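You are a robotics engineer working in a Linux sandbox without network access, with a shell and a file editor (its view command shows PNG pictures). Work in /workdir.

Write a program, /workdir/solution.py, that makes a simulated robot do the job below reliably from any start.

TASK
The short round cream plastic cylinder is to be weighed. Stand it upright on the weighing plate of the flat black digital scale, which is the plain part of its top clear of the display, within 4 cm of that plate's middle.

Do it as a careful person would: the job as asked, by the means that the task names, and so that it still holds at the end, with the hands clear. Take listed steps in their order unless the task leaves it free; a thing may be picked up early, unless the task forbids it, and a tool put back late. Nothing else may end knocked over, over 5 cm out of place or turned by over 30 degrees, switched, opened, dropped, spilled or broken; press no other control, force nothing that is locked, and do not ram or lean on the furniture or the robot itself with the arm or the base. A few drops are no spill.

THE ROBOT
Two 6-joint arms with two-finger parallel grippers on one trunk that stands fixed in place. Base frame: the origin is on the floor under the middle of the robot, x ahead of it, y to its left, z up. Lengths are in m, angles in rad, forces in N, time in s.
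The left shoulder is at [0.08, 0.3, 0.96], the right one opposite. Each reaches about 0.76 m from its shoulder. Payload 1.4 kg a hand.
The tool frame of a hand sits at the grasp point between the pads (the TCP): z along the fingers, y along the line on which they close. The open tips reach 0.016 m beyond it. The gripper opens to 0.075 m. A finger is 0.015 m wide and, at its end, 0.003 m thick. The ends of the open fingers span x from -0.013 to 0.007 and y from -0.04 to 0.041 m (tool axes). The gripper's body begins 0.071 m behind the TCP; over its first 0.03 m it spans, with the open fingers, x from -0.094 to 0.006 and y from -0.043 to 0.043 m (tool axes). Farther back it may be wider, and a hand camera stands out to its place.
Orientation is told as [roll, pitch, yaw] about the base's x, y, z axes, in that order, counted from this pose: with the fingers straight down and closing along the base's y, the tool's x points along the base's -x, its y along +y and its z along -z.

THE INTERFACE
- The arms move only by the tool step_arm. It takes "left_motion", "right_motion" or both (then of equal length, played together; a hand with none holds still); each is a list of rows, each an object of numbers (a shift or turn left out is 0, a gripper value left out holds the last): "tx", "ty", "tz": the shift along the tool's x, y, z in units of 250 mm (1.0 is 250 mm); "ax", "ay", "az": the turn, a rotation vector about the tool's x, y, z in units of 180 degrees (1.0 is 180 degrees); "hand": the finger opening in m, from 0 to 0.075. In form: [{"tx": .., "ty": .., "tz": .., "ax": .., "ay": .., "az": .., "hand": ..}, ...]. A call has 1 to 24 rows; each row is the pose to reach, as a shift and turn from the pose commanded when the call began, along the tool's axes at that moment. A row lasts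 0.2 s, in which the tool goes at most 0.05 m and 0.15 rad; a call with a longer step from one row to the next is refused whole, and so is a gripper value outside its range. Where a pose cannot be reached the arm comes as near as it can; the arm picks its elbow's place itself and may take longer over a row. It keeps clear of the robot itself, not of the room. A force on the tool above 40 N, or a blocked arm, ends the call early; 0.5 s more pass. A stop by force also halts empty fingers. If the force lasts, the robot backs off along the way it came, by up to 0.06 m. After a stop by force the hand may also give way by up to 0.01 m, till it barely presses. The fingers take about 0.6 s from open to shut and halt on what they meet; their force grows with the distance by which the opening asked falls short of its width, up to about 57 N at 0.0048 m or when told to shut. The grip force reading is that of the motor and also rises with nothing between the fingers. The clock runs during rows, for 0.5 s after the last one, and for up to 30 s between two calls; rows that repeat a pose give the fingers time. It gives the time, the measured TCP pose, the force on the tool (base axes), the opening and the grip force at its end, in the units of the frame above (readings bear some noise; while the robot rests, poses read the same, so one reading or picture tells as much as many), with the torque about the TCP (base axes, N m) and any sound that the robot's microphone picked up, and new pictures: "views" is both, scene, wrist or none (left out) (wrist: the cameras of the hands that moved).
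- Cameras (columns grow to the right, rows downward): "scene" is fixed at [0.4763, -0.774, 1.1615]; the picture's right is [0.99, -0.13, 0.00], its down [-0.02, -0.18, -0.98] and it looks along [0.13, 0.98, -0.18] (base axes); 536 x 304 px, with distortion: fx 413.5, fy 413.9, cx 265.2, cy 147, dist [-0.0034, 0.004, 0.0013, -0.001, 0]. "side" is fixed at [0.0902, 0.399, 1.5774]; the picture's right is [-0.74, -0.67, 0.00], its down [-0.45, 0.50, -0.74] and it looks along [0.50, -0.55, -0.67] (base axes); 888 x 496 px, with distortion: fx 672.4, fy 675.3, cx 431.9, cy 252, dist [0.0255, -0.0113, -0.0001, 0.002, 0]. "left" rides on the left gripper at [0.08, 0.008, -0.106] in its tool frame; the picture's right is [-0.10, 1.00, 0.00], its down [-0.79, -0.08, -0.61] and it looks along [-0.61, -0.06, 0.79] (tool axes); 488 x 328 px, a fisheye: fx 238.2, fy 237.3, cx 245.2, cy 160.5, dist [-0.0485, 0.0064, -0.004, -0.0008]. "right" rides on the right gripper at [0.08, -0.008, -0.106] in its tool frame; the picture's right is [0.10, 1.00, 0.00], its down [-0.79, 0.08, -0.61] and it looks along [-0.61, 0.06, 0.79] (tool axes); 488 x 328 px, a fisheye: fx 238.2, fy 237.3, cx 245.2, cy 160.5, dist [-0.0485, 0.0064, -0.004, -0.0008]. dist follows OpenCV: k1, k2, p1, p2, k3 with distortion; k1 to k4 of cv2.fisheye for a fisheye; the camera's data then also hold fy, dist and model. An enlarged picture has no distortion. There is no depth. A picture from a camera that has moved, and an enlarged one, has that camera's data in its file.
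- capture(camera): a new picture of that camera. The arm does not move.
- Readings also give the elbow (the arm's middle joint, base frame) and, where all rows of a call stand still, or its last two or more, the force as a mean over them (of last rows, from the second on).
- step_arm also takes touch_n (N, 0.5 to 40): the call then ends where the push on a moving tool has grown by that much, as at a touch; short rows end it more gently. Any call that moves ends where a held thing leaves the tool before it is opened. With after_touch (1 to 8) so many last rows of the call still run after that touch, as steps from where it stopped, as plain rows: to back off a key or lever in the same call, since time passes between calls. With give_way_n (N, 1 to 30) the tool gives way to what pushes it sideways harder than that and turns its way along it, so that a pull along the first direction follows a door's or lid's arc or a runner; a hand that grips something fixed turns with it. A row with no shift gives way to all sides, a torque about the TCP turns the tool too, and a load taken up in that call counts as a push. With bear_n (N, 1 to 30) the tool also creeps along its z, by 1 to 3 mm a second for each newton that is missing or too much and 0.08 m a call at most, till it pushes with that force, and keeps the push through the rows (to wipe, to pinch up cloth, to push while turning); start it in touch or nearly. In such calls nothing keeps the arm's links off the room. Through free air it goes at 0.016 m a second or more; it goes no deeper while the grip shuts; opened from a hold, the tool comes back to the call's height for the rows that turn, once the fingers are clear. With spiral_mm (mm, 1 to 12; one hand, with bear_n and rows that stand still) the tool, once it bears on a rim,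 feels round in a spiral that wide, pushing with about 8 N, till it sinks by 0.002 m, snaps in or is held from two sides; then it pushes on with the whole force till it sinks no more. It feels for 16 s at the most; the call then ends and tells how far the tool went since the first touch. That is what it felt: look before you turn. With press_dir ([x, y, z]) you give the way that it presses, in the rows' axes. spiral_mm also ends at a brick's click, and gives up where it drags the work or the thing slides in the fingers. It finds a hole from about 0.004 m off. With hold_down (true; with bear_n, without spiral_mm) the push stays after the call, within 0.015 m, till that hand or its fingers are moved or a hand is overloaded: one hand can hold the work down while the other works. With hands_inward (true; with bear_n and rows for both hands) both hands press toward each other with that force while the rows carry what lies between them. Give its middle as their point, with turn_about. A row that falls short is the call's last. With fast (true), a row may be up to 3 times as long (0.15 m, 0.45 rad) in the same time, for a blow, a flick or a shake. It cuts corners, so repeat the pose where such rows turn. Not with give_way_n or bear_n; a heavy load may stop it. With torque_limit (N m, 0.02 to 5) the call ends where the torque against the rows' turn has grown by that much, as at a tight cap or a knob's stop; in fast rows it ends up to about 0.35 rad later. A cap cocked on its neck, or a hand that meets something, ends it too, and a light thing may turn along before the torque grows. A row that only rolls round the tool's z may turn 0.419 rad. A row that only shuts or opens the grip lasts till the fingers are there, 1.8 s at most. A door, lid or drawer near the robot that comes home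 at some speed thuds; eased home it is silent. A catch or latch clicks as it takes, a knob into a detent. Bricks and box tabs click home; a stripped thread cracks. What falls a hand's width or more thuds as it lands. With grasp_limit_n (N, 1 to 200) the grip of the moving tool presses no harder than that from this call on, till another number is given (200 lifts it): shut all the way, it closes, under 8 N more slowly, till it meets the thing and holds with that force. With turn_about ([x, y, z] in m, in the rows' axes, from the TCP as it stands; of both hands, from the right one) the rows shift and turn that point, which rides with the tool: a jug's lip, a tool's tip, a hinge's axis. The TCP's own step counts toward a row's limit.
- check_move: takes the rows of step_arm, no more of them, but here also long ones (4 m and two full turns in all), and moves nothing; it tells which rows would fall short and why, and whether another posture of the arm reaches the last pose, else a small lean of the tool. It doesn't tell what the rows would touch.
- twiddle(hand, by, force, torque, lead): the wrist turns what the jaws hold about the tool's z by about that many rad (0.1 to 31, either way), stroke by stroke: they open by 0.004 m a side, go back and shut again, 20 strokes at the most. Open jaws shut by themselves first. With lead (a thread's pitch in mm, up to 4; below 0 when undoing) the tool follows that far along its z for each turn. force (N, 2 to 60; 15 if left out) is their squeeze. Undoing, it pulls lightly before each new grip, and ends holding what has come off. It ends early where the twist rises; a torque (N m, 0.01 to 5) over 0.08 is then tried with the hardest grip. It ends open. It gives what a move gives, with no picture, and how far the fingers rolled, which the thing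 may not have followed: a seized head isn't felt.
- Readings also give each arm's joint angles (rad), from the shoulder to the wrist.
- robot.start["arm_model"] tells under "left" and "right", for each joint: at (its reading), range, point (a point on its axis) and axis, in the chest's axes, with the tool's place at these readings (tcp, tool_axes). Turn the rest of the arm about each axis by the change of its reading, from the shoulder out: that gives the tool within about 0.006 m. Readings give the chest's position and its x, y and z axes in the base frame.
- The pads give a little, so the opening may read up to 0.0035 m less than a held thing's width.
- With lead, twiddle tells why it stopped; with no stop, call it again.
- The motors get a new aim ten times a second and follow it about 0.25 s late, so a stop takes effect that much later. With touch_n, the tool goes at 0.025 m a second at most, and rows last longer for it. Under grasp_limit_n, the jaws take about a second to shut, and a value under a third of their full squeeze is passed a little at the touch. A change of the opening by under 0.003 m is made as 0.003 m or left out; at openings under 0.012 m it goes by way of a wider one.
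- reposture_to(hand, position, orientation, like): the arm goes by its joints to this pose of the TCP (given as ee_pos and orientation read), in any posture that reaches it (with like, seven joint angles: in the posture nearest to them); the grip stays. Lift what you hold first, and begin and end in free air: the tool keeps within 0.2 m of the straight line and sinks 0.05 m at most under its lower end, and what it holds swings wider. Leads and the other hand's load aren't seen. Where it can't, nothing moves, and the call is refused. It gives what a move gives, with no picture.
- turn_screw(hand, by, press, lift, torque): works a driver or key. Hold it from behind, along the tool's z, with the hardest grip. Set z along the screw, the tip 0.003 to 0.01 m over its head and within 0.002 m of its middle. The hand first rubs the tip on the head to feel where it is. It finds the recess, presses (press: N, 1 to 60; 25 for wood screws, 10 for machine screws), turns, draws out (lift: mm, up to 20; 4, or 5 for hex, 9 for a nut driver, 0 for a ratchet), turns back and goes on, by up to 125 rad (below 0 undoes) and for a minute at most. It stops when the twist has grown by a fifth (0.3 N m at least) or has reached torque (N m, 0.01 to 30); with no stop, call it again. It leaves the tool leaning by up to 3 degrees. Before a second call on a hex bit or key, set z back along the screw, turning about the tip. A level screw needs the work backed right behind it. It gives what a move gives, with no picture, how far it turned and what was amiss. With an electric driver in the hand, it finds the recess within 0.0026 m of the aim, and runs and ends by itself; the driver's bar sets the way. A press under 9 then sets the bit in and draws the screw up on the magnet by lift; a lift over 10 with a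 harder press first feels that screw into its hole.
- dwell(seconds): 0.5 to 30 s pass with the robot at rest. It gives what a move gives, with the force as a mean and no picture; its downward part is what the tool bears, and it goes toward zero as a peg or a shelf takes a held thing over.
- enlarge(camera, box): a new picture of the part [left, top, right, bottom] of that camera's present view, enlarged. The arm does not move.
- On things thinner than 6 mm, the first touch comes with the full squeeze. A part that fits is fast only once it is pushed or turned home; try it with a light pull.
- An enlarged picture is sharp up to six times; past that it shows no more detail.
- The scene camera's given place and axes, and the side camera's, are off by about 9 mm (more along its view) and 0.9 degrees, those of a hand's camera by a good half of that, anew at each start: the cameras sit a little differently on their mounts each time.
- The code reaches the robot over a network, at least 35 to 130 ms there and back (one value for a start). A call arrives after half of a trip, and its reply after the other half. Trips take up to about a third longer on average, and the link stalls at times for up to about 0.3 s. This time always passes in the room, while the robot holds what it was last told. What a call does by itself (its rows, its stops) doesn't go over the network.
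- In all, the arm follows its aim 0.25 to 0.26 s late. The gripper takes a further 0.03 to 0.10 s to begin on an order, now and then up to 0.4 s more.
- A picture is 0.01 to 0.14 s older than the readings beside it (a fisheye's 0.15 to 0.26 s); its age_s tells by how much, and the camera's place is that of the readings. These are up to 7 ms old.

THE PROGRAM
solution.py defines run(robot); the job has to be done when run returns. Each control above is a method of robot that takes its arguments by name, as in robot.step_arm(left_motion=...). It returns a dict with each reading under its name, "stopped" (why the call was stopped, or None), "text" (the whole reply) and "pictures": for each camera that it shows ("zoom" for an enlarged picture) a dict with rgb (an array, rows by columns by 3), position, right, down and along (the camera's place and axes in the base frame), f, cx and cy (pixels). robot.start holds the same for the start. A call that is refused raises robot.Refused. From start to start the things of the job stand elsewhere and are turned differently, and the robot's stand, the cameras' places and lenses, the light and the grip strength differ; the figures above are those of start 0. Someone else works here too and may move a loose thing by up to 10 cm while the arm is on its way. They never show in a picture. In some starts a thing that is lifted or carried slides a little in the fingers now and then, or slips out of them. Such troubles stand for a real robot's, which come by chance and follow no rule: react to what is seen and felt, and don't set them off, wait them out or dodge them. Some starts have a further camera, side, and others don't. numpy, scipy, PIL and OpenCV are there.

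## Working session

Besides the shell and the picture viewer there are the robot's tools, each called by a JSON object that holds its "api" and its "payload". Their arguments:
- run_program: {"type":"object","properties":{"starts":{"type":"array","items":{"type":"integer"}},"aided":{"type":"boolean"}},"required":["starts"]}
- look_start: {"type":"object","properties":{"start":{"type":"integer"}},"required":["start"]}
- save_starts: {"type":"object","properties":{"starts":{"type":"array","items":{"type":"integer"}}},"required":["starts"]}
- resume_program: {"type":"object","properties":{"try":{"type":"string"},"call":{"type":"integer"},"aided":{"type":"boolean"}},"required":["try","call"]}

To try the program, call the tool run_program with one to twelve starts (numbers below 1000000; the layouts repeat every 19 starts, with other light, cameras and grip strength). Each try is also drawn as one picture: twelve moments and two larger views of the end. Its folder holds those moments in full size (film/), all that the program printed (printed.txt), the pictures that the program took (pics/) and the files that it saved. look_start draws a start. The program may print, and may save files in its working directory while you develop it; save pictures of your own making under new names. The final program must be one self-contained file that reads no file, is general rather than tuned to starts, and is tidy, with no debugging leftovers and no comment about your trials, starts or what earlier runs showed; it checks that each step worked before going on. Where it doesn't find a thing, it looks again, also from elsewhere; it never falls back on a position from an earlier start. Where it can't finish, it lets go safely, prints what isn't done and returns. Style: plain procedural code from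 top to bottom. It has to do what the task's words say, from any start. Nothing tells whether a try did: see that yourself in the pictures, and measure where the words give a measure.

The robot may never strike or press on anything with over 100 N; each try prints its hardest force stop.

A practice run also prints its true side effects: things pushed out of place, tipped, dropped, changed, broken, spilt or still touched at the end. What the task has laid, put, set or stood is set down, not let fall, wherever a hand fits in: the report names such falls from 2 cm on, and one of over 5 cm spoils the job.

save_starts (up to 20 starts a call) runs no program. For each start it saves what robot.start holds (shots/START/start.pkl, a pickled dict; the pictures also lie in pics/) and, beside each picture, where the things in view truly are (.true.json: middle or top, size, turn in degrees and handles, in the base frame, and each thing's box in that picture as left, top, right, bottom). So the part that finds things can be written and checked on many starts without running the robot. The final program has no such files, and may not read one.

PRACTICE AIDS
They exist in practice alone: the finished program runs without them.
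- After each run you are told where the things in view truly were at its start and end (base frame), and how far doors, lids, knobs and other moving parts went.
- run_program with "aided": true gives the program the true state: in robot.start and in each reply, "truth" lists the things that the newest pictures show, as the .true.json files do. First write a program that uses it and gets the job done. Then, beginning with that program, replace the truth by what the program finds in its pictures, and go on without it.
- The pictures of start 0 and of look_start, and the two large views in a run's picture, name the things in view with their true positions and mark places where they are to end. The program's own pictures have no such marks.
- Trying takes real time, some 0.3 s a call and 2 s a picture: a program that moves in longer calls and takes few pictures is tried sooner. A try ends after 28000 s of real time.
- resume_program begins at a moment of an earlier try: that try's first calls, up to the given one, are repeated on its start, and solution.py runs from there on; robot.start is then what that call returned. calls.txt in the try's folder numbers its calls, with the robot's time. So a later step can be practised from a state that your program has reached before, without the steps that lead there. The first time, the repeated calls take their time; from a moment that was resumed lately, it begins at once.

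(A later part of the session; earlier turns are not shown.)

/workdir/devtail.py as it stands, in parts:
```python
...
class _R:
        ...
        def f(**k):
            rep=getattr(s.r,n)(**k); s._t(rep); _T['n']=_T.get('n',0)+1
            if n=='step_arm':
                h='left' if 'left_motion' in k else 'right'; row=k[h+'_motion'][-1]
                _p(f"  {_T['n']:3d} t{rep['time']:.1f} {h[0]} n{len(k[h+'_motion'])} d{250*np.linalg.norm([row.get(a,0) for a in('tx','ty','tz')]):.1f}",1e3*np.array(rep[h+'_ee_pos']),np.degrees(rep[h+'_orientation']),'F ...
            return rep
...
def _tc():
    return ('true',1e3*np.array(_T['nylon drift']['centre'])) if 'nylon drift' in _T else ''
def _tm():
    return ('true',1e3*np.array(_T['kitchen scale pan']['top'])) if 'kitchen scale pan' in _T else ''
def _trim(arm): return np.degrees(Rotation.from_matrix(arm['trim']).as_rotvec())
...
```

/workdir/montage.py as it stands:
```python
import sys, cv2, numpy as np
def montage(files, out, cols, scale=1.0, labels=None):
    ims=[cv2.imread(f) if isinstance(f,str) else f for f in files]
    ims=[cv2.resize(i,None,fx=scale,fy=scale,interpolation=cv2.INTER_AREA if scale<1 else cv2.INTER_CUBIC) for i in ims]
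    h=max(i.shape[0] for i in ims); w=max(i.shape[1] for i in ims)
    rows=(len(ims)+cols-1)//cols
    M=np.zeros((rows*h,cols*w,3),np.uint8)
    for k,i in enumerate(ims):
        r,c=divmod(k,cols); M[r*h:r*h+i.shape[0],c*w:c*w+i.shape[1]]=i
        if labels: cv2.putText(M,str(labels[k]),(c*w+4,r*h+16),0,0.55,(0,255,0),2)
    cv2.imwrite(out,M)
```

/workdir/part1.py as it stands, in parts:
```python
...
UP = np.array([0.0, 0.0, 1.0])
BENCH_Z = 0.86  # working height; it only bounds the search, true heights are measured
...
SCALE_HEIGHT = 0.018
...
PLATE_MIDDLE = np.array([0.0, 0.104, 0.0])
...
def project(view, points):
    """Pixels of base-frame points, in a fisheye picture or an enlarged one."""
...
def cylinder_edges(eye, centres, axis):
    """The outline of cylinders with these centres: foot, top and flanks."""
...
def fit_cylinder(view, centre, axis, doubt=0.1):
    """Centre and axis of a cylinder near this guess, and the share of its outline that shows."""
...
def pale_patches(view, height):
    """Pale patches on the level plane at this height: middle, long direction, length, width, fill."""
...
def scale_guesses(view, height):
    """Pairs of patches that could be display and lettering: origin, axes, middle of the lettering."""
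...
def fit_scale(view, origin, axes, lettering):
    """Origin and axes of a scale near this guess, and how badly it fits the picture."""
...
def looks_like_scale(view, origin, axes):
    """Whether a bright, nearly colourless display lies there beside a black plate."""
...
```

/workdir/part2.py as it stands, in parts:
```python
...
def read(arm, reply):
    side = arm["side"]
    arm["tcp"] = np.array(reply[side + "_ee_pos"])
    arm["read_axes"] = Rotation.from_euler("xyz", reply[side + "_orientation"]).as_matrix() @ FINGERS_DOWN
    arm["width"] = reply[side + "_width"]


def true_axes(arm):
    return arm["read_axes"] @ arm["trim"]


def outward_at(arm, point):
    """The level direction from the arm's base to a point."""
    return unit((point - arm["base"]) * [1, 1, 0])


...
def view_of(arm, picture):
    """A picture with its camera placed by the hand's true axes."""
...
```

{"api": "run_program", "payload": {"starts": [0,14], "aided": true}}

```text
start 0: the program ran to its end; ended at 143 s after 128 calls; force stops 0; side effects: none; picture: runs/006_start0/film.png
truly, at the start (base frame, m): nylon drift middle [0.533, -0.109, 0.877], turned 16.0 degrees; kitchen scale pan top [0.62, 0.118, 0.878], turned 0.0 degrees; pedal spanner middle [0.55, 0.305, 0.868], turned 2.0 degrees; 8 mm spanner middle [0.528, -0.35, 0.863], turned 90.0 degrees; 28 mm ball bearing middle [0.56, -0.22, 0.863], turned 0.0 degrees; whip chain middle [0.551, -0.405, 0.864], turned to -0.0 degrees (shut -80.0, open 80.0); socket middle [0.56, -0.335, 0.773], turned 0.0 degrees; socket middle [0.572, -0.285, 0.773], turned 30.0 degrees; bit tray middle [0.583, -0.285, 0.77], turned 0.0 degrees; adjustable spanner middle [0.545, 0.43, 0.773], turned 95.0 degrees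; whip chain middle [0.578, -0.451, 0.864], turned to -0.0 degrees (shut -80.0, open 80.0); whip chain middle [0.609, -0.416, 0.864], turned to 0.0 degrees (shut -80.0, open 80.0); g clamp middle [0.6, 0.45, 0.873], turned 80.0 degrees; whip chain middle [0.607, -0.44, 0.864], turned to -0.0 degrees (shut -80.0, open 80.0); small tub middle [0.6, 0.165, 0.772], turned 0.0 degrees; kitchen scale middle [0.62, 0.1, 0.869], turned 0.0 degrees
truly, at the end (base frame, m): nylon drift middle [0.533, -0.109, 0.877], turned 16.0 degrees; kitchen scale pan top [0.62, 0.118, 0.878], turned 0.0 degrees; pedal spanner middle [0.55, 0.305, 0.868], turned 2.0 degrees; 8 mm spanner middle [0.528, -0.35, 0.863], turned 90.0 degrees; 28 mm ball bearing middle [0.56, -0.22, 0.863], turned 0.0 degrees; whip chain middle [0.551, -0.405, 0.864], turned to -0.0 degrees (shut -80.0, open 80.0); whip chain middle [0.55, -0.435, 0.864], turned to 0.0 degrees (shut -80.0, open 80.0); whip chain middle [0.578, -0.451, 0.864], turned to -0.0 degrees (shut -80.0, open 80.0); whip chain middle [0.609, -0.416, 0.864], turned to 0.0 degrees (shut -80.0, open 80.0); g clamp middle [0.6, 0.45, 0.873], turned 80.0 degrees; whip chain middle [0.607, -0.44, 0.864], turned to -0.0 degrees (shut -80.0, open 80.0); bit tray middle [0.583, -0.285, 0.77], turned 0.0 degrees; kitchen scale middle [0.62, 0.1, 0.869], turned 0.0 degrees; adjustable spanner middle [0.545, 0.43, 0.773], turned 95.0 degrees; tape measure middle [0.73, 0.32, 0.893], turned 30.0 degrees; pliers middle [0.648, -0.482, 0.868], turned -175.0 degrees
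truly, parts that move: whip chain turns from -80 (shut) to 80 (open) degrees: -0 at the start, -0 to -0 on the way, -0 at the end; whip chain turns from -80 (shut) to 80 (open) degrees: -0 at the start, -0 to -0 on the way, -0 at the end; whip chain turns from -80 (shut) to 80 (open) degrees: 0 at the start, 0 to 0 on the way, 0 at the end; whip chain turns from -80 (shut) to 80 (open) degrees: -0 at the start, -0 to -0 on the way, -0 at the end; kitchen scale tare button slides from 0 (shut) to 2 (open) mm: -0 at the start, -0 to -0 on the way, -0 at the end; whip chain turns from -80 (shut) to 80 (open) degrees: 0 at the start, 0 to 0 on the way, 0 at the end
Not done: the cylinder could not be stood on the middle of the weighing plate.

start 14: the program ran to its end; ended at 92 s after 82 calls; force stops 0; side effects: none; picture: runs/006_start14/film.png
truly, at the start (base frame, m): nylon drift middle [0.568, -0.18, 0.878], turned 56.0 degrees; kitchen scale pan top [0.67, 0.068, 0.878], turned 0.0 degrees; pedal spanner middle [0.6, 0.255, 0.868], turned 2.0 degrees; 8 mm spanner middle [0.578, -0.4, 0.863], turned 90.0 degrees; 28 mm ball bearing middle [0.61, -0.27, 0.863], turned 0.0 degrees; adjustable spanner middle [0.595, 0.38, 0.773], turned 95.0 degrees; socket middle [0.622, -0.335, 0.773], turned 30.0 degrees; socket middle [0.61, -0.385, 0.773], turned 0.0 degrees; whip chain middle [0.601, -0.455, 0.864], turned to -0.0 degrees (shut -80.0, open 80.0); socket middle [0.634, -0.285, 0.773], turned 60.0 degrees; bit tray middle [0.633, -0.335, 0.77], turned 0.0 degrees; socket middle [0.61, -0.175, 0.773], turned 0.0 degrees; whip chain middle [0.6, -0.485, 0.864], turned to 0.0 degrees (shut -80.0, open 80.0); g clamp middle [0.65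, 0.4, 0.873], turned 80.0 degrees; whip chain middle [0.628, -0.501, 0.864], turned to -0.0 degrees (shut -80.0, open 80.0); socket middle [0.622, -0.125, 0.773], turned 30.0 degrees
truly, at the end (base frame, m): nylon drift middle [0.622, 0.026, 0.895], turned 71.0 degrees; kitchen scale pan top [0.67, 0.068, 0.878], turned 0.0 degrees; pedal spanner middle [0.6, 0.255, 0.868], turned 2.0 degrees; 8 mm spanner middle [0.578, -0.4, 0.863], turned 90.0 degrees; 28 mm ball bearing middle [0.61, -0.27, 0.863], turned 0.0 degrees; g clamp middle [0.65, 0.4, 0.873], turned 80.0 degrees; whip chain middle [0.601, -0.455, 0.864], turned to -0.0 degrees (shut -80.0, open 80.0); whip chain middle [0.6, -0.485, 0.864], turned to 0.0 degrees (shut -80.0, open 80.0); adjustable spanner middle [0.595, 0.38, 0.773], turned 95.0 degrees; whip chain middle [0.659, -0.466, 0.864], turned to 0.0 degrees (shut -80.0, open 80.0); whip chain middle [0.628, -0.501, 0.864], turned to -0.0 degrees (shut -80.0, open 80.0); whip chain middle [0.657, -0.49, 0.864], turned to -0.0 degrees (shut -80.0, open 80.0); bit tray middle [0.633, -0.335, 0.77], turned 0.0 degrees; derailleur middle [0.631, 0.553, 0.881], turned 170.0 degrees; upper jockey wheel middle [0.594, 0.589, 0.866], turned to -0.1 degrees (shut 0.0, open 360.0); tape measure middle [0.78, 0.27, 0.893], turned 30.0 degrees
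truly, parts that move: whip chain turns from -80 (shut) to 80 (open) degrees: -0 at the start, -0 to -0 on the way, -0 at the end; whip chain turns from -80 (shut) to 80 (open) degrees: 0 at the start, 0 to 0 on the way, 0 at the end; whip chain turns from -80 (shut) to 80 (open) degrees: -0 at the start, -0 to -0 on the way, -0 at the end; whip chain turns from -80 (shut) to 80 (open) degrees: 0 at the start, 0 to 0 on the way, 0 at the end; whip chain turns from -80 (shut) to 80 (open) degrees: -0 at the start, -0 to -0 on the way, -0 at the end; kitchen scale tare button slides from 0 (shut) to 2 (open) mm: -0 at the start, -0 to -0 on the way, -0 at the end; upper jockey wheel turns from 0 (shut) to 360 (open) degrees: -0.1 at the start, -0.1 to -0.1 on the way, -0.1 at the end; derailleur cage turns from 0 (shut) to 100 (open) degrees: -0 at the start, -0 to -0 on the way, -0 at the end
Not done: the cylinder could not be stood on the middle of the weighing plate.
```

```bash
cd /workdir; sed -i "s/return ('true',1e3\*np.array(_T\['nylon drift'\]\['centre'\]))/return 'true %s'%(1e3*np.array(_T['nylon drift']['centre']))/; s/return ('true',1e3\*np.array(_T\['kitchen scale pan'\]\['top'\]))/return 'true %s'%(1e3*np.array(_T['kitchen scale pan']['top']))/" devtail.py; sed -n 18,34p runs/006_start0/dev.txt; echo; sed -n 5,200p runs/006_start14/dev.txt | sed "s/('true', array//"
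```

```text
find_cylinder left [ 534.1 -115.9  883.5] ax [-0.3  0.4] rel [22.3  1.3 41.0] ('true', array([ 533.0, -109.0,  877.0]))
approach True trim [-1.0  1.6  0.3] cam [ 4.1  2.6 -5.2]
   21 t25.2 l n3 d26.4 [ 533.4 -115.2  905.8] [ -1.4 -44.4 -40.7] F [-4.6  1.7  1.0] w75.0 g0   
   22 t26.5 l n3 d13.4 [ 533.5 -114.1  888.1] [ -0.9 -44.2 -41.0] F [-3.0  2.5  0.7] w75.0 g0   
   23 t27.7 l n3 d4.4 [ 533.0 -114.6  888.4] [ -1.0 -44.2 -40.9] F [-0.6  0.6 -0.6] w75.0 g0   
find_cylinder left [ 531.9 -112.3  886.1] ax [-0.4  2.2] rel [3.5 1.0 0.1] ('true', array([ 533.0, -109.0,  877.0]))
   27 t30.9 l n3 d18.9 [ 530.0 -110.7  895.1] [ -1.1 -44.0 -40.8] F [ 4.7 -3.2 -2.2] w75.0 g0   
   28 t32.3 l n3 d12.1 [ 531.9 -112.2  910.2] [ -1.4 -44.5 -40.8] F [-6.5  4.9 -3.2] w75.0 g0   
   29 t33.6 l n3 d15.2 [ 529.8 -111.8  894.8] [ -1.4 -44.1 -40.9] F [ 6.1 -6.5 -0.2] w75.0 g0   
find_cylinder left None ('true', array([ 533.0, -109.0,  877.0]))
pick_up None
transfer False
   34 t39.0 l n3 d0.0 [ 529.7 -111.8  894.9] [ -1.4 -44.1 -40.9] F [ 5.5 -5.2  0.6] w75.0 g0   
   35 t40.8 l n6 d111.4 [502.5 -88.8 998.4] [ -1.4 -44.5 -41.0] F [-5.9  4.5 -4.9] w75.0 g0   
   36 t43.2 l n9 d185.6 [ 469.3   89.4 1033.5] [ -1.5 -31.4 -26.1] F [-1.8  0.5 -2.3] w75.0 g0   
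find_scale left [626.6 113.8 881.7] yaw -1 trim [-1.6  0.8  0.7] cam [ 4.1  2.6 -5.2] ('true', array([620.0, 118.0, 878.0]))
find_cylinder left [ 536.4 -112.2  878.5] ax [-0.8 -1.0] rel [ -51.3 -151.8  209.1] ('true', array([ 533.0, -109.0,  877.0]))

    5 t8.8 l n10 d211.3 [ 472.0   90.4 1029.7] [ -0.3 -28.8 -26.5] F [-4.8  3.1 -3.3] w75.1 g0   
find_scale left [677.0  70.5 868.4] yaw -1 trim [-0.7 -3.1  0.4] cam [-0.4  0.4 -3.7] ([670.0,  68.0, 878.0]))
find_cylinder left [ 571.0 -175.7  867.9] ax [ 1.9 -0.4] rel [ -91.7 -194.8  245.9] ([ 568.0, -180.0,  878.0]))
plan right strain 61 spot [-52.0  48.0   0.0] lean 48
plan left strain inf spot [  0.0 104.0   0.0] lean inf
    9 t14.8 l n10 d212.1 [ 443.9  301.8 1026.1] [ -0.4 -15.1   0.3] F [-2.1 -0.6 -2.3] w75.1 g0   
   10 t17.4 r n10 d211.7 [ 467.9  -92.5 1034.2] [  0.6 -29.2  26.4] F [-5.0 -2.5 -3.4] w75.1 g0   
find_scale right [665.4  77.7 882.8] yaw 2 trim [ 0.6 -1.4 -0.3] cam [-1.5 -0.8  4.5] ([670.0,  68.0, 878.0]))
find_cylinder right [ 578.8 -173.6  877.9] ax [ 3.2 -0.7] rel [  26.0 -121.8  166.8] ([ 568.0, -180.0,  878.0]))
plan left strain inf spot [  0.0 104.0   0.0] lean inf
plan right strain 59 spot [-52.0  48.0   0.0] lean 49
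plan right strain 59 spot [-52.0  48.0   0.0] lean 49
   14 t23.3 r n6 d122.8 [ 525.6 -188.0  972.9] [  0.1 -47.6  13.9] F [5.5 2.0 1.3] w75.1 g0   
find_cylinder right [ 574.5 -180.4  878.3] ax [1.6 1.2] rel [38.9 -3.4 99.2] ([ 568.0, -180.0,  878.0]))
plan right strain 59 spot [-52.0  48.0   0.0] lean 51
   18 t26.2 r n3 d35.7 [ 545.8 -183.1  950.2] [  0.1 -47.6  13.8] F [-4.8 -0.6 -1.5] w75.1 g0   
   19 t27.3 r n3 d6.2 [ 553.4 -182.8  951.2] [ -0.2 -48.1  13.7] F [-3.0 -1.0  0.6] w75.1 g0   
find_cylinder right [ 575.0 -180.9  878.3] ax [-0.3 -0.1] rel [43.5 -3.2 62.4] ([ 568.0, -180.0,  878.0]))
plan right strain 59 spot [-52.0  48.0   0.0] lean 51
   23 t30.2 r n3 d30.0 [ 568.0 -184.0  926.0] [ -0.2 -48.3  13.2] F [-3.1 -0.5  1.1] w75.1 g0   
find_cylinder right [ 573.4 -182.0  877.8] ax [0.1 0.2] rel [34.0  0.6 34.6] ([ 568.0, -180.0,  878.0]))
approach True trim [-0.1 -3.0  0.4] cam [-1.5 -0.4  4.5]
   27 t32.9 r n3 d27.6 [ 575.6 -181.8  901.6] [ -0.3 -48.6  13.3] F [0.5 0.8 3.9] w75.1 g0   
   28 t34.1 r n3 d15.1 [ 570.9 -182.9  886.4] [ -0.3 -48.1  13.4] F [-0.1  0.8  2.2] w75.1 g0   
find_cylinder right [ 571.7 -181.6  877.4] ax [0.5 0.1] rel [6.2 1.0 6.5] ([ 568.0, -180.0,  878.0]))
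   32 t37.2 r n3 d0.0 [ 571.1 -183.4  886.2] [ -0.7 -48.1  13.7] F [-0.5  0.5  0.9] w42.1 g55   
pick_up [19.4  0.0 17.0]
   33 t38.4 r n3 d42.0 [ 565.7 -184.2  909.3] [ -1.0 -45.6  13.8] F [-0.7 -0.5 -2.6] w42.1 g55   
   34 t39.5 r n3 d19.7 [ 571.8 -184.0  928.0] [ -1.0 -47.8  13.6] F [-0.3  0.3 -2.7] w42.1 g54   
   35 t42.1 r n10 d207.5 [617.9  18.2 947.3] [ -0.9 -49.8  30.5] F [-11.5  -6.1  -4.2] w42.3 g55   
   36 t43.2 r n3 d19.3 [616.4  19.4 933.2] [ -0.9 -48.5  30.7] F [-1.2 -2.0  1.1] w42.3 g54   
find_scale right None trim [-0.1 -3.0  0.4] cam [-1.5 -0.4  4.5] ([670.0,  68.0, 878.0]))
find_cylinder right None ([616.0,  21.0, 917.0]))
   40 t47.8 r n3 d5.1 [615.8  19.5 927.8] [ -0.5 -47.9  30.6] F [3.2 2.2 1.4] w42.3 g55   
   41 t49.0 r n3 d11.6 [616.1  20.2 913.1] [ -0.6 -48.1  30.6] F [-0.2 -0.7  1.9] w42.3 g55   
   42 t50.1 r n3 d3.5 [615.8  20.3 913.5] [ -0.6 -48.2  30.6] F [6.8 3.8 1.5] w42.3 g55   
   43 t51.3 r n3 d3.1 [615.1  19.8 913.6] [ -0.6 -48.1  30.6] F [6.7 3.4 0.6] w42.3 g55   
   44 t52.4 r n3 d3.0 [616.4  20.0 913.5] [ -0.6 -48.4  30.6] F [9.8 5.4 1.3] w42.3 g55   
([615.0,  22.0, 897.0]))
   47 t54.6 r n3 d3.0 [616.6  20.5 913.2] [ -0.6 -48.6  30.6] F [5.0 2.8 1.9] w42.3 g55   
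([616.0,  23.0, 897.0]))
   50 t56.9 r n3 d3.0 [616.9  20.7 913.4] [ -0.6 -48.8  30.6] F [8.5 3.5 2.0] w42.3 g54   
([616.0,  23.0, 898.0]))
   53 t59.1 r n3 d3.0 [617.7  21.4 913.5] [ -0.6 -49.4  30.6] F [5.6 2.9 2.5] w42.3 g55   
([617.0,  24.0, 898.0]))
   56 t61.3 r n3 d3.0 [618.2  21.5 913.3] [ -0.6 -49.7  30.6] F [-0.9 -0.7  0.5] w42.3 g55   
([618.0,  24.0, 898.0]))
   59 t63.6 r n3 d3.0 [618.1  21.7 913.2] [ -0.6 -49.7  30.6] F [-1.7 -0.1  2.4] w42.3 g55   
([618.0,  24.0, 898.0]))
   62 t65.8 r n3 d3.0 [618.9  22.0 913.1] [ -0.6 -50.0  30.6] F [3.0 1.6 3.1] w42.3 g56   
([619.0,  25.0, 898.0]))
   65 t68.0 r n3 d3.0 [621.0  22.8 913.1] [ -0.6 -50.7  30.6] F [4.5 3.4 3.7] w42.3 g55   
([621.0,  26.0, 898.0]))
transfer True
   68 t70.5 r n3 d0.0 [616.4  20.3 905.2] [ -0.6 -49.1  30.6] F [-1.2  0.5  0.9] w75.1 g0   
   69 t72.2 r n6 d103.5 [579.3  -1.4 974.6] [ -0.6 -45.9  30.6] F [-6.6 -4.7 -4.1] w75.1 g0   
   70 t73.4 r n3 d25.4 [ 580.3   -0.4 1006.5] [ -0.6 -49.9  30.3] F [4.8 1.7 1.3] w75.1 g0   
   71 t75.3 r n7 d144.8 [ 468.3  -89.9 1026.9] [ -0.3 -25.5  27.7] F [ 0.4  0.5 -1.9] w75.1 g0   
find_scale right [ 651.2 -140.8  919.8] yaw -176 trim [-0.2 -6.1  0.5] cam [-1.5 -0.4  4.5] ([670.0,  68.0, 878.0]))
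find_cylinder right [631.0  39.1 915.5] ax [-3.8 -3.3] rel [-115.1   40.0  201.8] ([622.0,  26.0, 895.0]))
plan left strain inf spot [  0.0 104.0   0.0] lean inf
plan right strain inf spot [  0.0 104.0   0.0] lean inf
plan right strain inf spot [  0.0 104.0   0.0] lean inf
approach False trim [-0.2 -6.1  0.5] cam [-1.5 -0.4  4.5]
transfer False
   75 t80.5 r n3 d0.0 [ 468.5  -89.9 1027.6] [ -0.3 -25.6  27.7] F [ 0.3  0.8 -2.1] w75.1 g0   
find_scale right None trim [-0.2 -6.1  0.5] cam [-1.5 -0.4  4.5] ([670.0,  68.0, 878.0]))
find_cylinder right [630.6  39.0 915.8] ax [-3.8 -3.4] rel [-114.0   40.4  201.9] ([622.0,  26.0, 895.0]))
   79 t85.9 r n6 d118.4 [ 399.9    6.5 1041.8] [ -0.3 -24.3  42.4] F [-8.7 -7.0 -7.5] w75.1 g0   
find_scale right [669.8  82.2 882.5] yaw 2 trim [ 0.7 -1.5  0.0] cam [-1.5 -0.4  4.5] ([670.0,  68.0, 878.0]))
plan left strain 53 spot [  0.0 104.0   0.0] lean 53
plan right strain 62 spot [-52.0  48.0   0.0] lean 55
   82 t91.6 r n14 d309.7 [ 440.4 -301.7 1030.6] [  0.0 -16.6  -0.1] F [-6.2  0.5 -4.0] w75.1 g0   
```

```bash
cd /workdir; ls runs/006_start0/pics | head -30 | tr '\n' ' '; ls runs/006_start14/pics | grep png | tr '\n' ' '; cat > show.py <<'E'
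import sys,glob
from montage import montage
run=sys.argv[1]; ids=sys.argv[2:]
fs=[]
for i in ids:
    if '_' in i and not i[0].isdigit() or ':' in i: run,i=i.split(':')
    fs+=sorted(glob.glob(f'/workdir/runs/{run}/pics/{int(i):03d}_*.png'))
montage(fs,'/workdir/v/a.png',3,1,[f.split('/')[-3][4:]+' '+f.split('/')[-1][:-4] for f in fs])
E
```

```text
000_left.json 000_left.png 000_right.json 000_right.png 000_scene.json 000_scene.png 000_side.json 000_side.png 009_left.json 009_left.png 010_zoom.json 010_zoom.png 014_left.json 014_left.png 015_zoom.json 015_zoom.png 018_left.json 018_left.png 019_zoom.json 019_zoom.png 023_left.json 023_left.png 024_zoom.json 024_zoom.png 030_left.json 030_left.png 031_zoom.json 031_zoom.png 037_left.json 037_left.png 000_left.png 000_right.png 000_scene.png 000_side.png 008_left.png 009_zoom.png 015_right.png 016_zoom.png 020_right.png 021_zoom.png 026_right.png 027_zoom.png 030_right.png 031_zoom.png 036_right.png 037_zoom.png 045_right.png 046_zoom.png 055_right.png 058_right.png 062_right.png 065_right.png 068_right.png 072_right.png 075_right.png 079_right.png 086_right.png 087_zoom.png 091_right.png 092_zoom.png 096_right.png 
```

```bash
cd /workdir; ls runs/006_start0/pics | grep png | head -22| tr '\n' ' '; python show.py 006_start0 30 31 37 38 006_start14:36 37 45 46 86 87 96 79
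```

```text
000_left.png 000_right.png 000_scene.png 000_side.png 009_left.png 010_zoom.png 014_left.png 015_zoom.png 018_left.png 019_zoom.png 023_left.png 024_zoom.png 030_left.png 031_zoom.png 037_left.png 038_zoom.png 039_zoom.png 046_left.png 047_zoom.png 051_left.png 052_zoom.png 055_left.png 
```

View /workdir/v/a.png

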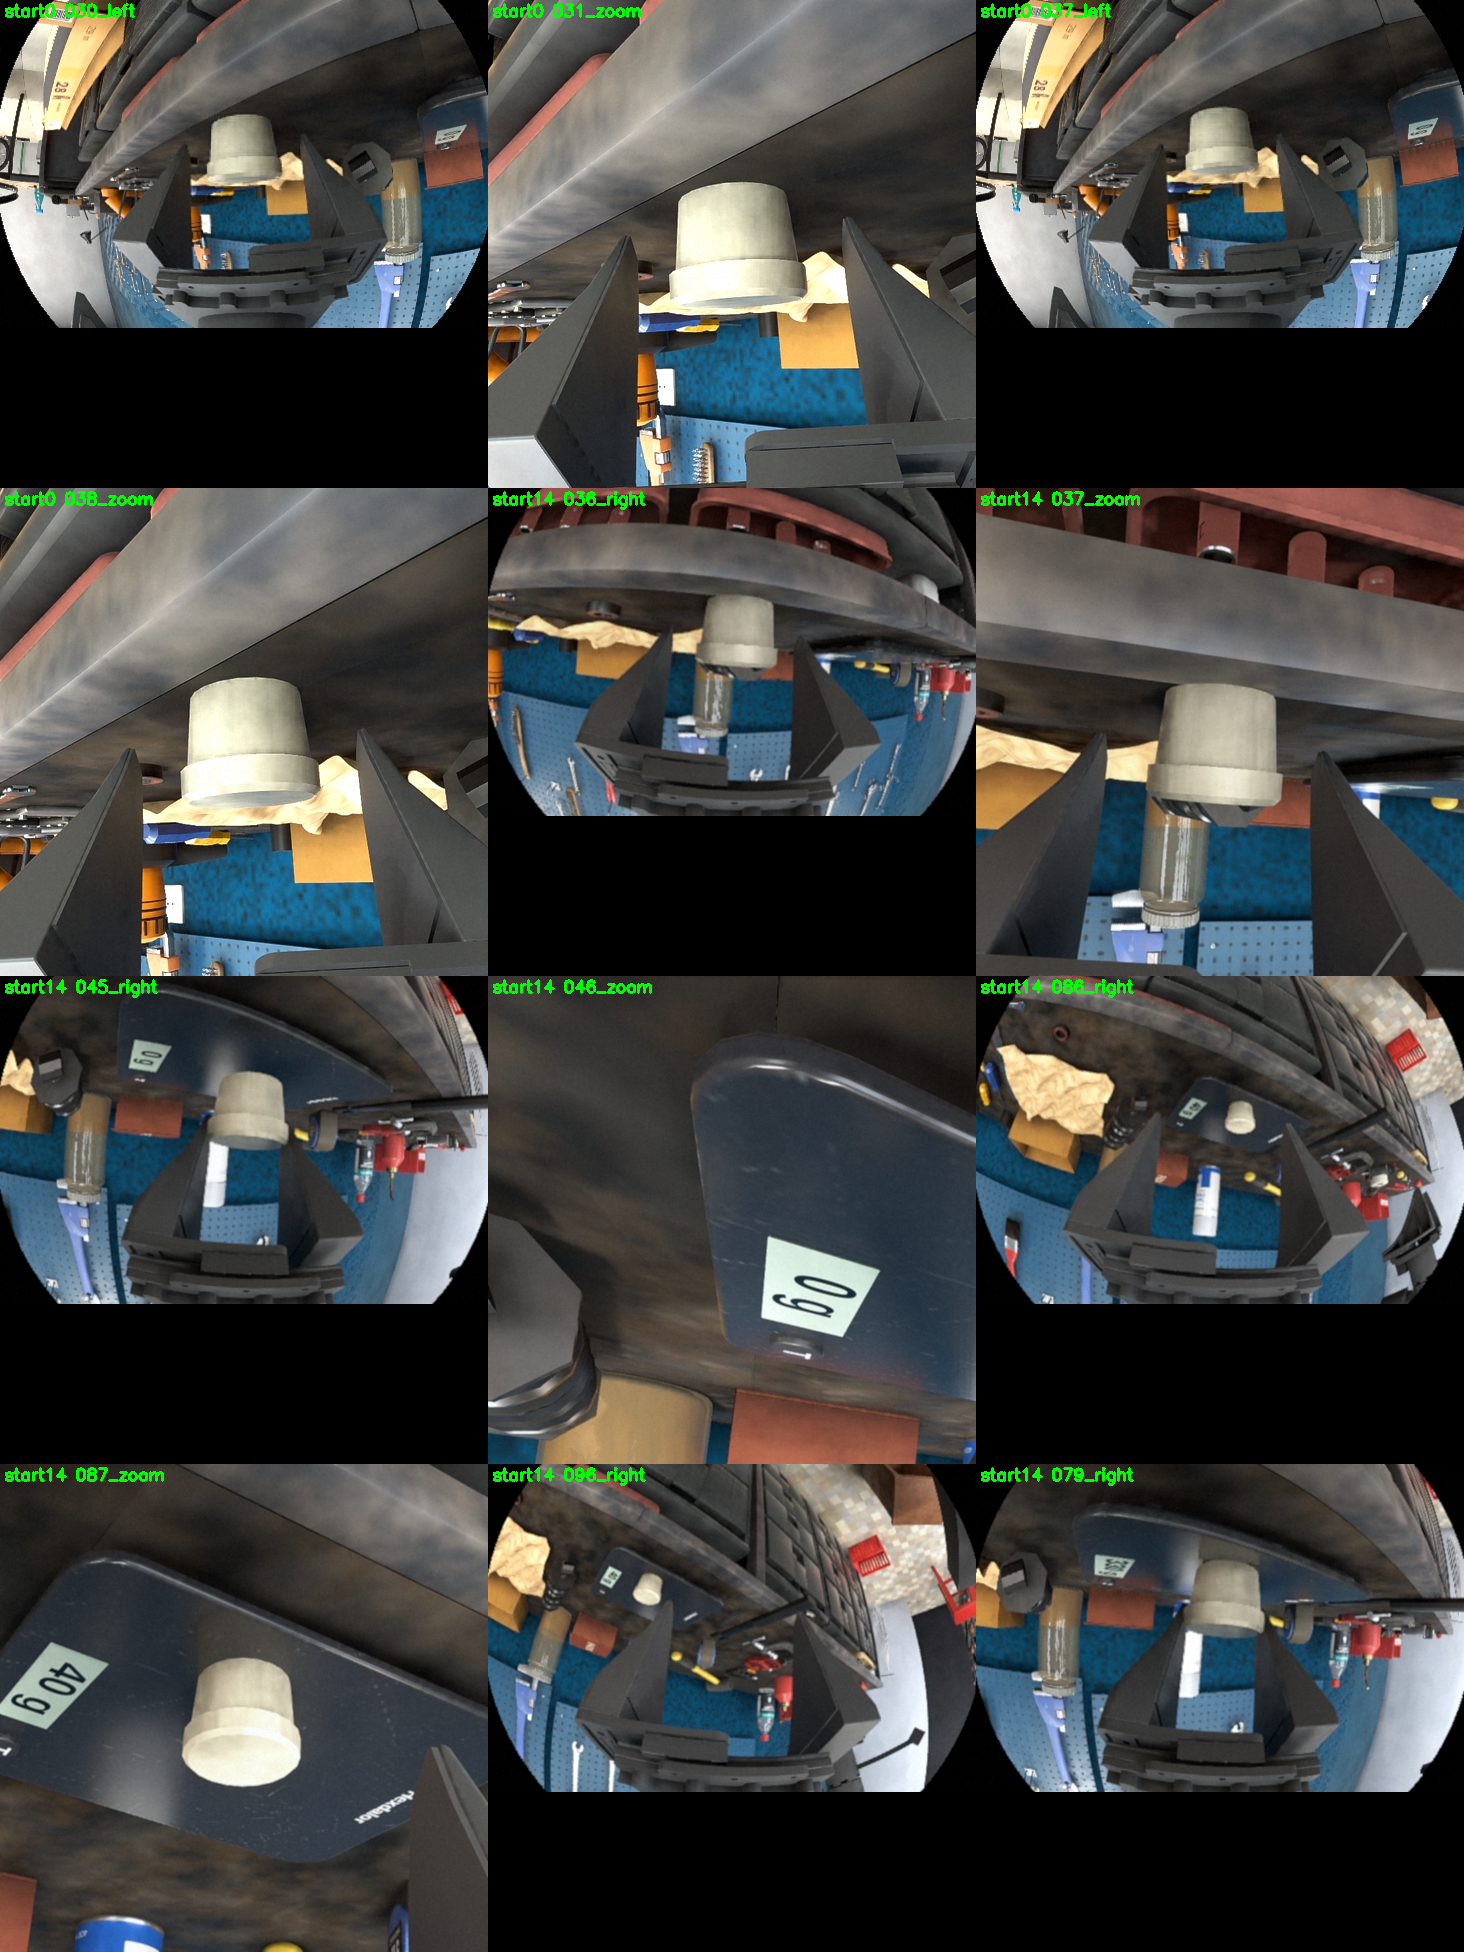

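```bash
cd /workdir; cat > rp.py <<'E'
import pickle,glob,json,re
exec(open('/workdir/part1.py').read()+open('/workdir/part2.py').read())
from montage import montage
np.set_printoptions(precision=1,suppress=True,linewidth=200,floatmode='fixed')
def log(run): return pickle.load(open(f'/workdir/runs/{run}/log.pkl','rb'))
def draw(v,c,a,up=1,col=(0,0,255),im=None):
    if im is None: im=cv2.resize(v['rgb'][...,::-1],None,fx=up,fy=up,interpolation=cv2.INTER_CUBIC)
    for q in project(v,cylinder_edges(v['eye'],c[None],a)[0][0]): 
        q=(q+.5)*up-.5; cv2.circle(im,(int(round(q[0]*8)),int(round(q[1]*8))),12,col,-1,cv2.LINE_AA,3)
    return im
E
cat > t11.py <<'E'
from rp import *
ims=[]
for run in('006_start0','006_start14'):
    for name,n,arm,x,r in log(run):
        if name=='find_cylinder' and isinstance(x,np.ndarray):
            v=view_of(arm,arm['picture']); c,a,s=fit_cylinder(v,x,UP)
            print(run,n,r is not None,1e3*(c-x),np.degrees(a[:2]),'%.2f'%s)
            if r is None:
                im=draw(v,c,a,3); im=draw(v,x,UP,3,(0,255,0),im); q=(3*project(v,c)).astype(int); ims.append(im[max(q[1]-220,0):q[1]+220,q[0]-240:q[0]+240])
montage(ims[:6],'v/a.png',3)
E
python t11.py
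```

```text
006_start0 12 True [ 1.1 -2.1  6.1] [-1.2  0.8] 1.00
006_start0 16 True [-0.1  0.6 -1.1] [-1.2 -0.5] 0.98
006_start0 20 True [ 0.3 -0.2 -0.6] [-1.5  1.6] 0.98
006_start0 26 True [-2.2  2.9  2.4] [-0.6  2.3] 0.76
006_start0 33 False [-7.5  9.1  5.2] [-3.3 -0.5] 0.55
006_start0 43 True [-1.9 -3.8  4.4] [-1.8 -0.5] 0.98
006_start0 47 True [-0.4  0.5 -0.5] [-1.5  0.5] 0.98
006_start0 51 True [-0.1  0.0 -0.1] [-0.2  0.1] 0.98
006_start0 58 True [-1.9  3.0  3.1] [-1.0  2.7] 0.86
006_start0 66 False [ 3.3 -1.8 -2.1] [-0.4  0.7] 0.79
006_start0 76 True [-2.0 -4.3  4.9] [-0.8 -0.4] 0.98
006_start0 80 True [-0.4  0.3  0.5] [-0.4 -0.0] 0.98
006_start0 84 True [-0.1  0.4  0.1] [ 0.2 -0.3] 0.95
006_start0 91 False [-4.6  4.9  3.6] [-1.9  3.2] 0.69
006_start0 102 True [-3.5 -4.8  5.2] [-1.9 -0.3] 0.98
006_start0 107 True [-0.5  0.6 -0.5] [-1.4 -0.1] 0.98
006_start0 111 True [ 0.6  1.0 -0.2] [-0.9 -0.1] 1.00
006_start0 116 True [-4.1  3.4  3.4] [-1.3  3.1] 0.74
006_start0 125 False [ 4.2 -3.1 -2.7] [-0.7  0.0] 0.79
006_start14 17 True [-4.4 -7.3  0.1] [1.5 0.9] 0.98
006_start14 22 True [-2.2 -2.8 -1.6] [-0.2  0.1] 0.98
006_start14 26 True [-1.9 -1.6 -0.2] [0.6 0.3] 0.93
006_start14 31 True [-1.9 -0.0 -0.5] [0.4 0.2] 0.93
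006_start14 39 False [-10.1  -9.9  -2.1] [-2.7  0.2] 0.48
```

View /workdir/v/a.png

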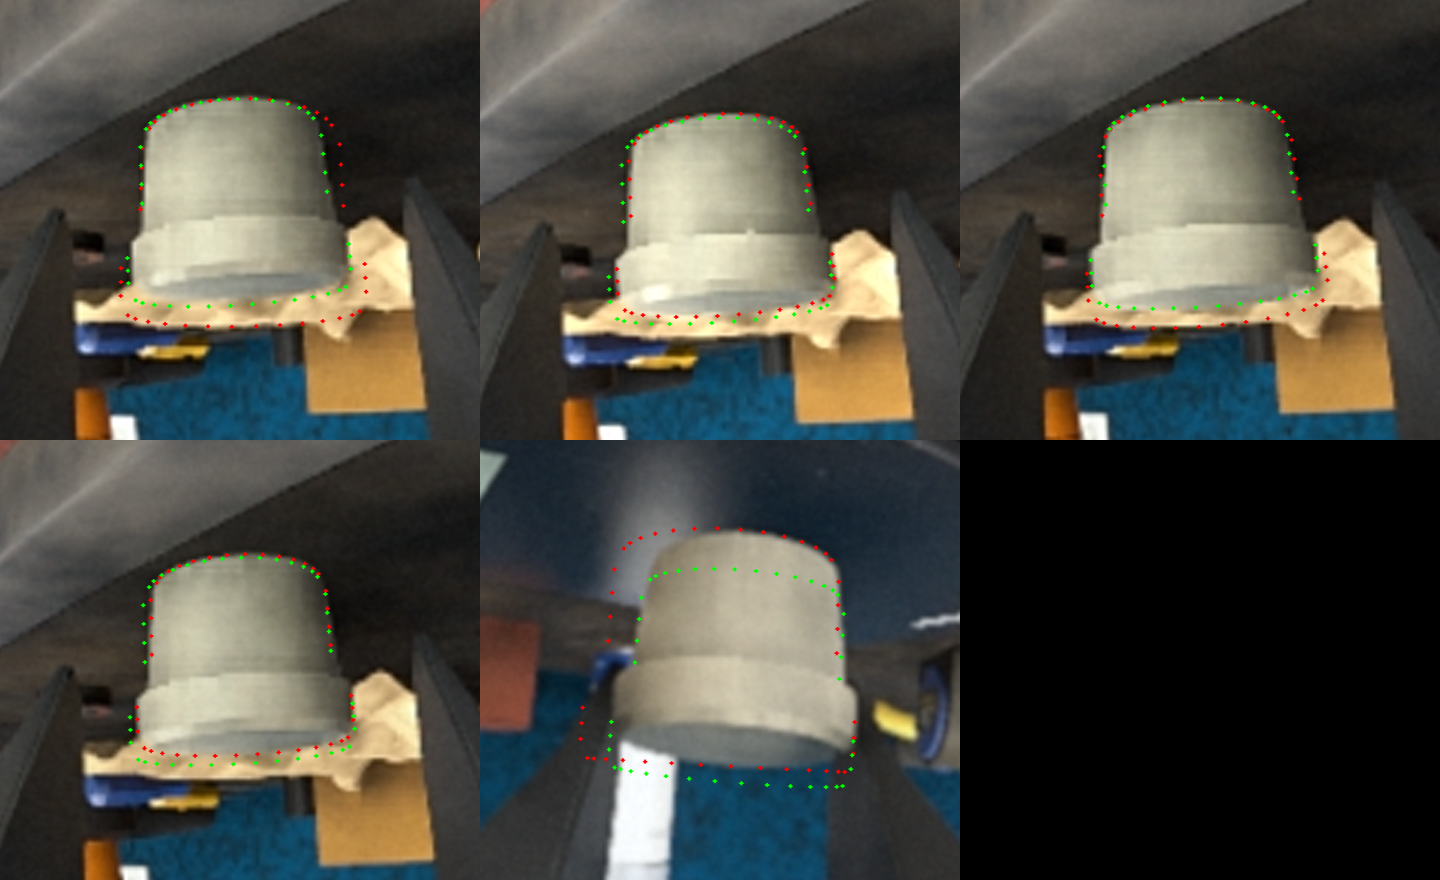

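```bash
cd /workdir; cat > t12.py <<'E'
from rp import *
ims=[]
for name,n,arm,x,r in log('006_start14'):
    if name=='find_cylinder' and n==39:
        v=view_of(arm,arm['picture']); A=true_axes(arm)
        for t in range(-30,31,10):
            a0=Rotation.from_rotvec(A[:,1]*np.radians(t)).apply(UP)
            c,a,s=fit_cylinder(v,x-0.005*UP,a0,0.15)
            print(t,1e3*(c-x),1e3*(c-arm['tcp'])@A,np.degrees(np.arcsin(a@outward_at(arm,c))),np.degrees(np.arcsin(a@A[:,1])),'%.2f'%s)
            im=draw(v,c,a,3); q=(3*project(v,x)).astype(int); ims.append(im[max(q[1]-220,0):q[1]+220,q[0]-240:q[0]+240])
montage(ims[:4],'v/a.png',4,.8)
E
python t12.py; cat runs/006_start14/pics/045_right.true.json 2>/dev/null | head -c 600; ls runs/006_start14/pics | grep -v png | head -5
```

```text
-30 [ 1.5  1.3 -5.3] [ 9.1  0.4 11.2] -12.290454269398 -1.528618555830581 0.67
-20 [ 4.1  3.9 -6.0] [ 7.4  1.3 14.5] -15.4551388815334 -2.215951969843595 0.64
-10 [ 16.6  13.2 -11.9] [ 2.4  3.1 30.2] -5.601838185905227 -2.613323519491348 0.50
0 [-10.4 -10.1  -2.1] [16.5 -3.6 -3.2] -2.238126468320148 0.807066230418463 0.50
10 [ -6.7 -10.0  -4.8] [16.6 -5.4  1.0] 5.554611625163924 -0.4940136902304879 0.48
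20 [-7.6 -9.0 -6.0] [17.8 -4.1  1.5] 10.552971829436604 -0.07764331527645171 0.52
30 [-3.3 -2.5 -8.5] [15.3 -0.5  8.4] 20.151782432509695 2.6299154798823743 0.48
000_left.json
000_right.json
000_scene.json
000_side.json
008_left.json
```

```bash
cd /workdir; cat > t13.py <<'E'
from rp import *
for name,n,arm,x,r in log('006_start14'):
    if name=='find_scale' and n in(38,73,77):
        v=view_of(arm,arm['picture']); h=x or BENCH_Z+SCALE_HEIGHT
        print('==',n,arm['tcp']*1e3,v['eye']*1e3)
        for p in pale_patches(v,h):
            if abs(p['middle'][0]-.67)<.1 and -.1<p['middle'][1]<.3: print('   ',p['middle']*1e3,p['along'],'L%.0f W%.0f fill %.2f'%(p['length']*1e3,p['width']*1e3,p['fill']))
        for g in scale_guesses(v,h):
            f=fit_scale(v,*g); print(g[0]*1e3,g[2]*1e3,looks_like_scale(v,*g[:2]),(f[0]+f[1]@PLATE_MIDDLE)*1e3,np.degrees(f[1][:2,2]),'%.1f'%f[2],looks_like_scale(v,*f[:2]))
E
python t13.py
```

```text
== 38 [616.4  19.4 933.1] [509.1 -52.0 934.8]
    [718.8 253.6 878.4] [0.7 0.7 0.0] L34 W8 fill 0.68
    [764.7 -25.9 878.4] [0.6 0.8 0.0] L115 W60 fill 0.39
    [690.4 -30.2 878.4] [1.0 0.0 0.0] L83 W30 fill 0.88
    [764.9 -25.0 878.4] [1.0 0.0 0.0] L36 W14 fill 0.72
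    [693.0 173.7 878.4] [1.0 0.1 0.0] L66 W23 fill 0.68
    [689.7 -30.5 878.4] [1.0 0.0 0.0] L79 W29 fill 0.90
    [592.5 -40.3 878.4] [-0.2  1.0  0.0] L23 W4 fill 0.09
    [589.8  22.3 878.4] [0.0 1.0 0.0] L87 W4 fill 0.02
    [769.4 -25.0 878.4] [-1.0  0.0  0.0] L21 W14 fill 0.70
    [692.3 172.9 878.4] [1.0 0.1 0.0] L61 W16 fill 0.69
    [689.1 -30.5 878.4] [1.0 0.0 0.0] L75 W28 fill 0.90
    [691.4 172.7 878.4] [1.0 0.1 0.0] L52 W11 fill 0.61
    [688.9 -30.9 878.4] [1.0 0.1 0.0] L72 W27 fill 0.90
[651.5 -34.9 890.5] [692.3 172.9 878.4] False [673.2  71.9 883.7] [-2.0 -1.4] 1.4 False
[651.5 -34.9 890.5] [691.4 172.7 878.4] False [672.7  71.8 883.7] [-1.9 -1.3] 1.5 False
[657.9 -34.3 888.3] [692.3 172.9 878.4] False [673.4  71.9 883.6] [-2.0 -1.4] 1.2 False
[657.9 -34.3 888.3] [691.4 172.7 878.4] False [672.9  71.9 883.7] [-1.9 -1.4] 1.3 False
[663.2 -33.6 886.5] [692.3 172.9 878.4] False [673.4  71.9 883.6] [-2.0 -1.4] 1.0 False
[663.2 -33.6 886.5] [691.4 172.7 878.4] False [672.9  71.8 883.7] [-2.0 -1.4] 1.1 False
[671.4 -32.9 883.9] [692.3 172.9 878.4] False [673.3  71.9 883.7] [-2.0 -1.4] 0.9 False
[671.4 -32.9 883.9] [691.4 172.7 878.4] False [672.8  71.8 883.7] [-2.0 -1.3] 1.0 False
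== 73 [ 468.3  -89.9 1027.0] [ 368.0 -151.0 1078.5]
    [755.8 -13.0 878.0] [1.0 0.0 0.0] L24 W19 fill 0.71
    [729.7 -99.6 878.0] [1.0 0.1 0.0] L40 W23 fill 0.73
    [691.8 -18.2 878.0] [1.0 0.1 0.0] L78 W33 fill 0.90
    [599.5 -35.5 878.0] [-0.4  0.9  0.0] L22 W9 fill 0.59
    [725.8 -99.3 878.0] [-0.7  0.7  0.0] L25 W18 fill 0.75
    [693.5 177.1 878.0] [1.0 0.1 0.0] L56 W19 fill 0.75
    [691.3 -18.5 878.0] [1.0 0.1 0.0] L73 W30 fill 0.91
    [768.7  74.0 878.0] [0.8 0.7 0.0] L33 W16 fill 0.70
    [694.3 176.8 878.0] [1.0 0.1 0.0] L49 W14 fill 0.77
    [690.6 -18.6 878.0] [1.0 0.1 0.0] L69 W28 fill 0.90
    [693.5 177.0 878.0] [1.0 0.1 0.0] L41 W10 fill 0.70
    [690.9 -18.8 878.0] [1.0 0.0 0.0] L63 W25 fill 0.40
    [672.4  70.4 878.0] [0.8 0.6 0.0] L117 W56 fill 0.65
    [684.0  82.9 878.0] [1.0 0.3 0.0] L74 W48 fill 0.59
[621.8 -47.0 921.4] [693.5 177.1 878.0] False [669.0  77.9 892.2] [-1.0 -1.6] 5.1 False
[621.8 -47.0 921.4] [694.3 176.8 878.0] False [670.1  78.3 891.7] [-1.1 -1.7] 5.8 False
[621.8 -47.0 921.4] [693.5 177.0 878.0] False [669.0  77.9 892.2] [-1.0 -1.6] 5.2 False
[621.8 -47.0 921.4] [ 747.2 -254.4  878.0] True [ 631.2 -150.2  929.1] [4.1 4.8] 55.4 True
[621.8 -47.0 921.4] [ 715.4 -232.8  878.0] True [ 646.1 -143.7  912.9] [2.6 1.5] 18.3 True
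[738.3 473.5 802.4] [693.5 177.0 878.0] False [723.3 299.0 840.5] [2.1 5.1] 121.0 False
[638.5 -40.2 910.8] [693.5 177.1 878.0] True [669.6  78.2 891.9] [-1.2 -1.7] 3.0 False
[638.5 -40.2 910.8] [694.3 176.8 878.0] True [670.7  78.6 891.4] [-1.3 -1.8] 3.5 False
[638.5 -40.2 910.8] [693.5 177.0 878.0] True [669.6  78.3 891.9] [-1.2 -1.7] 3.0 False
[638.5 -40.2 910.8] [ 747.2 -254.4  878.0] True [ 631.2 -150.1  929.0] [4.0 4.8] 60.7 True
[659.1 -31.6 897.6] [693.5 177.1 878.0] False [669.7  78.3 891.9] [-1.0 -1.7] 1.8 False
[659.1 -31.6 897.6] [694.3 176.8 878.0] False [670.8  78.7 891.4] [-1.1 -1.8] 2.2 False
[659.1 -31.6 897.6] [693.5 177.0 878.0] False [669.7  78.3 891.9] [-1.0 -1.7] 1.8 False
[659.1 -31.6 897.6] [ 747.2 -254.4  878.0] True [ 631.2 -150.1  928.9] [4.1 4.8] 64.2 True
[659.1 -31.6 897.6] [ 739.1 -164.2  878.0] True [ 733.2 -100.0  866.9] [-8.0 10.8] 280.5 True
[712.4 460.8 859.4] [811.9 383.0 878.0] True [878.0 556.4 816.5] [ 1.3 -4.6] 112.6 True
[824.5 661.4 788.3] [811.9 383.0 878.0] True [904.9 599.0 802.4] [-1.0 -3.7] 20.9 True
== 77 [ 468.5  -89.9 1027.7] [ 365.9 -152.5 1072.6]
    [761.4 -91.3 878.0] [1.0 0.2 0.0] L49 W27 fill 0.73
    [720.7  -5.6 878.0] [1.0 0.1 0.0] L93 W37 fill 0.88
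    [755.3 -92.3 878.0] [1.0 0.3 0.0] L27 W24 fill 0.76
    [736.2 214.8 878.0] [1.0 0.2 0.0] L73 W21 fill 0.75
    [720.7  -5.5 878.0] [1.0 0.1 0.0] L87 W34 fill 0.89
    [618.7  69.5 878.0] [0.0 1.0 0.0] L25 W6 fill 0.75
    [753.3 -93.8 878.0] [-0.6  0.8  0.0] L21 W15 fill 0.68
    [736.1 214.5 878.0] [1.0 0.2 0.0] L64 W16 fill 0.76
    [720.7  -5.4 878.0] [1.0 0.1 0.0] L83 W31 fill 0.88
    [734.1 213.8 878.0] [1.0 0.2 0.0] L52 W11 fill 0.72
    [719.6  -5.6 878.0] [1.0 0.1 0.0] L78 W27 fill 0.43
    [715.3 104.9 878.0] [0.9 0.3 0.0] L95 W54 fill 0.64
[605.9 -53.1 941.0] [736.2 214.8 878.0] False [675.2  81.1 906.5] [-3.7 -3.0] 13.1 False
[605.9 -53.1 941.0] [736.1 214.5 878.0] False [675.4  81.2 906.3] [-3.7 -3.0] 13.2 False
[605.9 -53.1 941.0] [734.1 213.8 878.0] False [674.1  80.8 906.6] [-3.6 -2.8] 11.7 False
[605.9 -53.1 941.0] [ 773.6 -255.4  878.0] False [ 635.0 -147.7  935.9] [1.4 3.6] 43.6 True
[738.0 216.5 877.1] [685.3 426.6 878.0] True [643.6 245.5 913.5] [1.3 1.5] 231.3 False
[738.0 216.5 877.1] [796.3   4.0 878.0] False [687.7  44.6 919.2] [0.4 3.1] 201.6 False
[624.8 -45.2 930.6] [736.2 214.8 878.0] False [675.9  81.6 906.1] [-3.8 -3.1] 10.9 False
[624.8 -45.2 930.6] [736.1 214.5 878.0] False [676.1  81.6 906.0] [-3.8 -3.1] 11.0 False
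[624.8 -45.2 930.6] [734.1 213.8 878.0] False [674.8  81.2 906.2] [-3.6 -2.9] 9.5 False
[624.8 -45.2 930.6] [ 773.6 -255.4  878.0] True [ 635.1 -147.6  935.9] [1.5 3.6] 44.7 True
[643.0 -37.6 920.6] [736.2 214.8 878.0] False [676.2  81.7 905.9] [-3.9 -3.2] 9.0 False
[643.0 -37.6 920.6] [736.1 214.5 878.0] False [676.4  81.8 905.8] [-4.0 -3.1] 9.1 False
[643.0 -37.6 920.6] [734.1 213.8 878.0] False [675.1  81.3 906.0] [-3.8 -2.9] 7.7 False
[643.0 -37.6 920.6] [ 773.6 -255.4  878.0] True [ 635.2 -147.6  935.8] [1.4 3.6] 46.4 True
[643.0 -37.6 920.6] [ 761.1 -159.9  878.0] True [740.5 -95.6 877.5] [-11.0   8.7] 294.1 True
```

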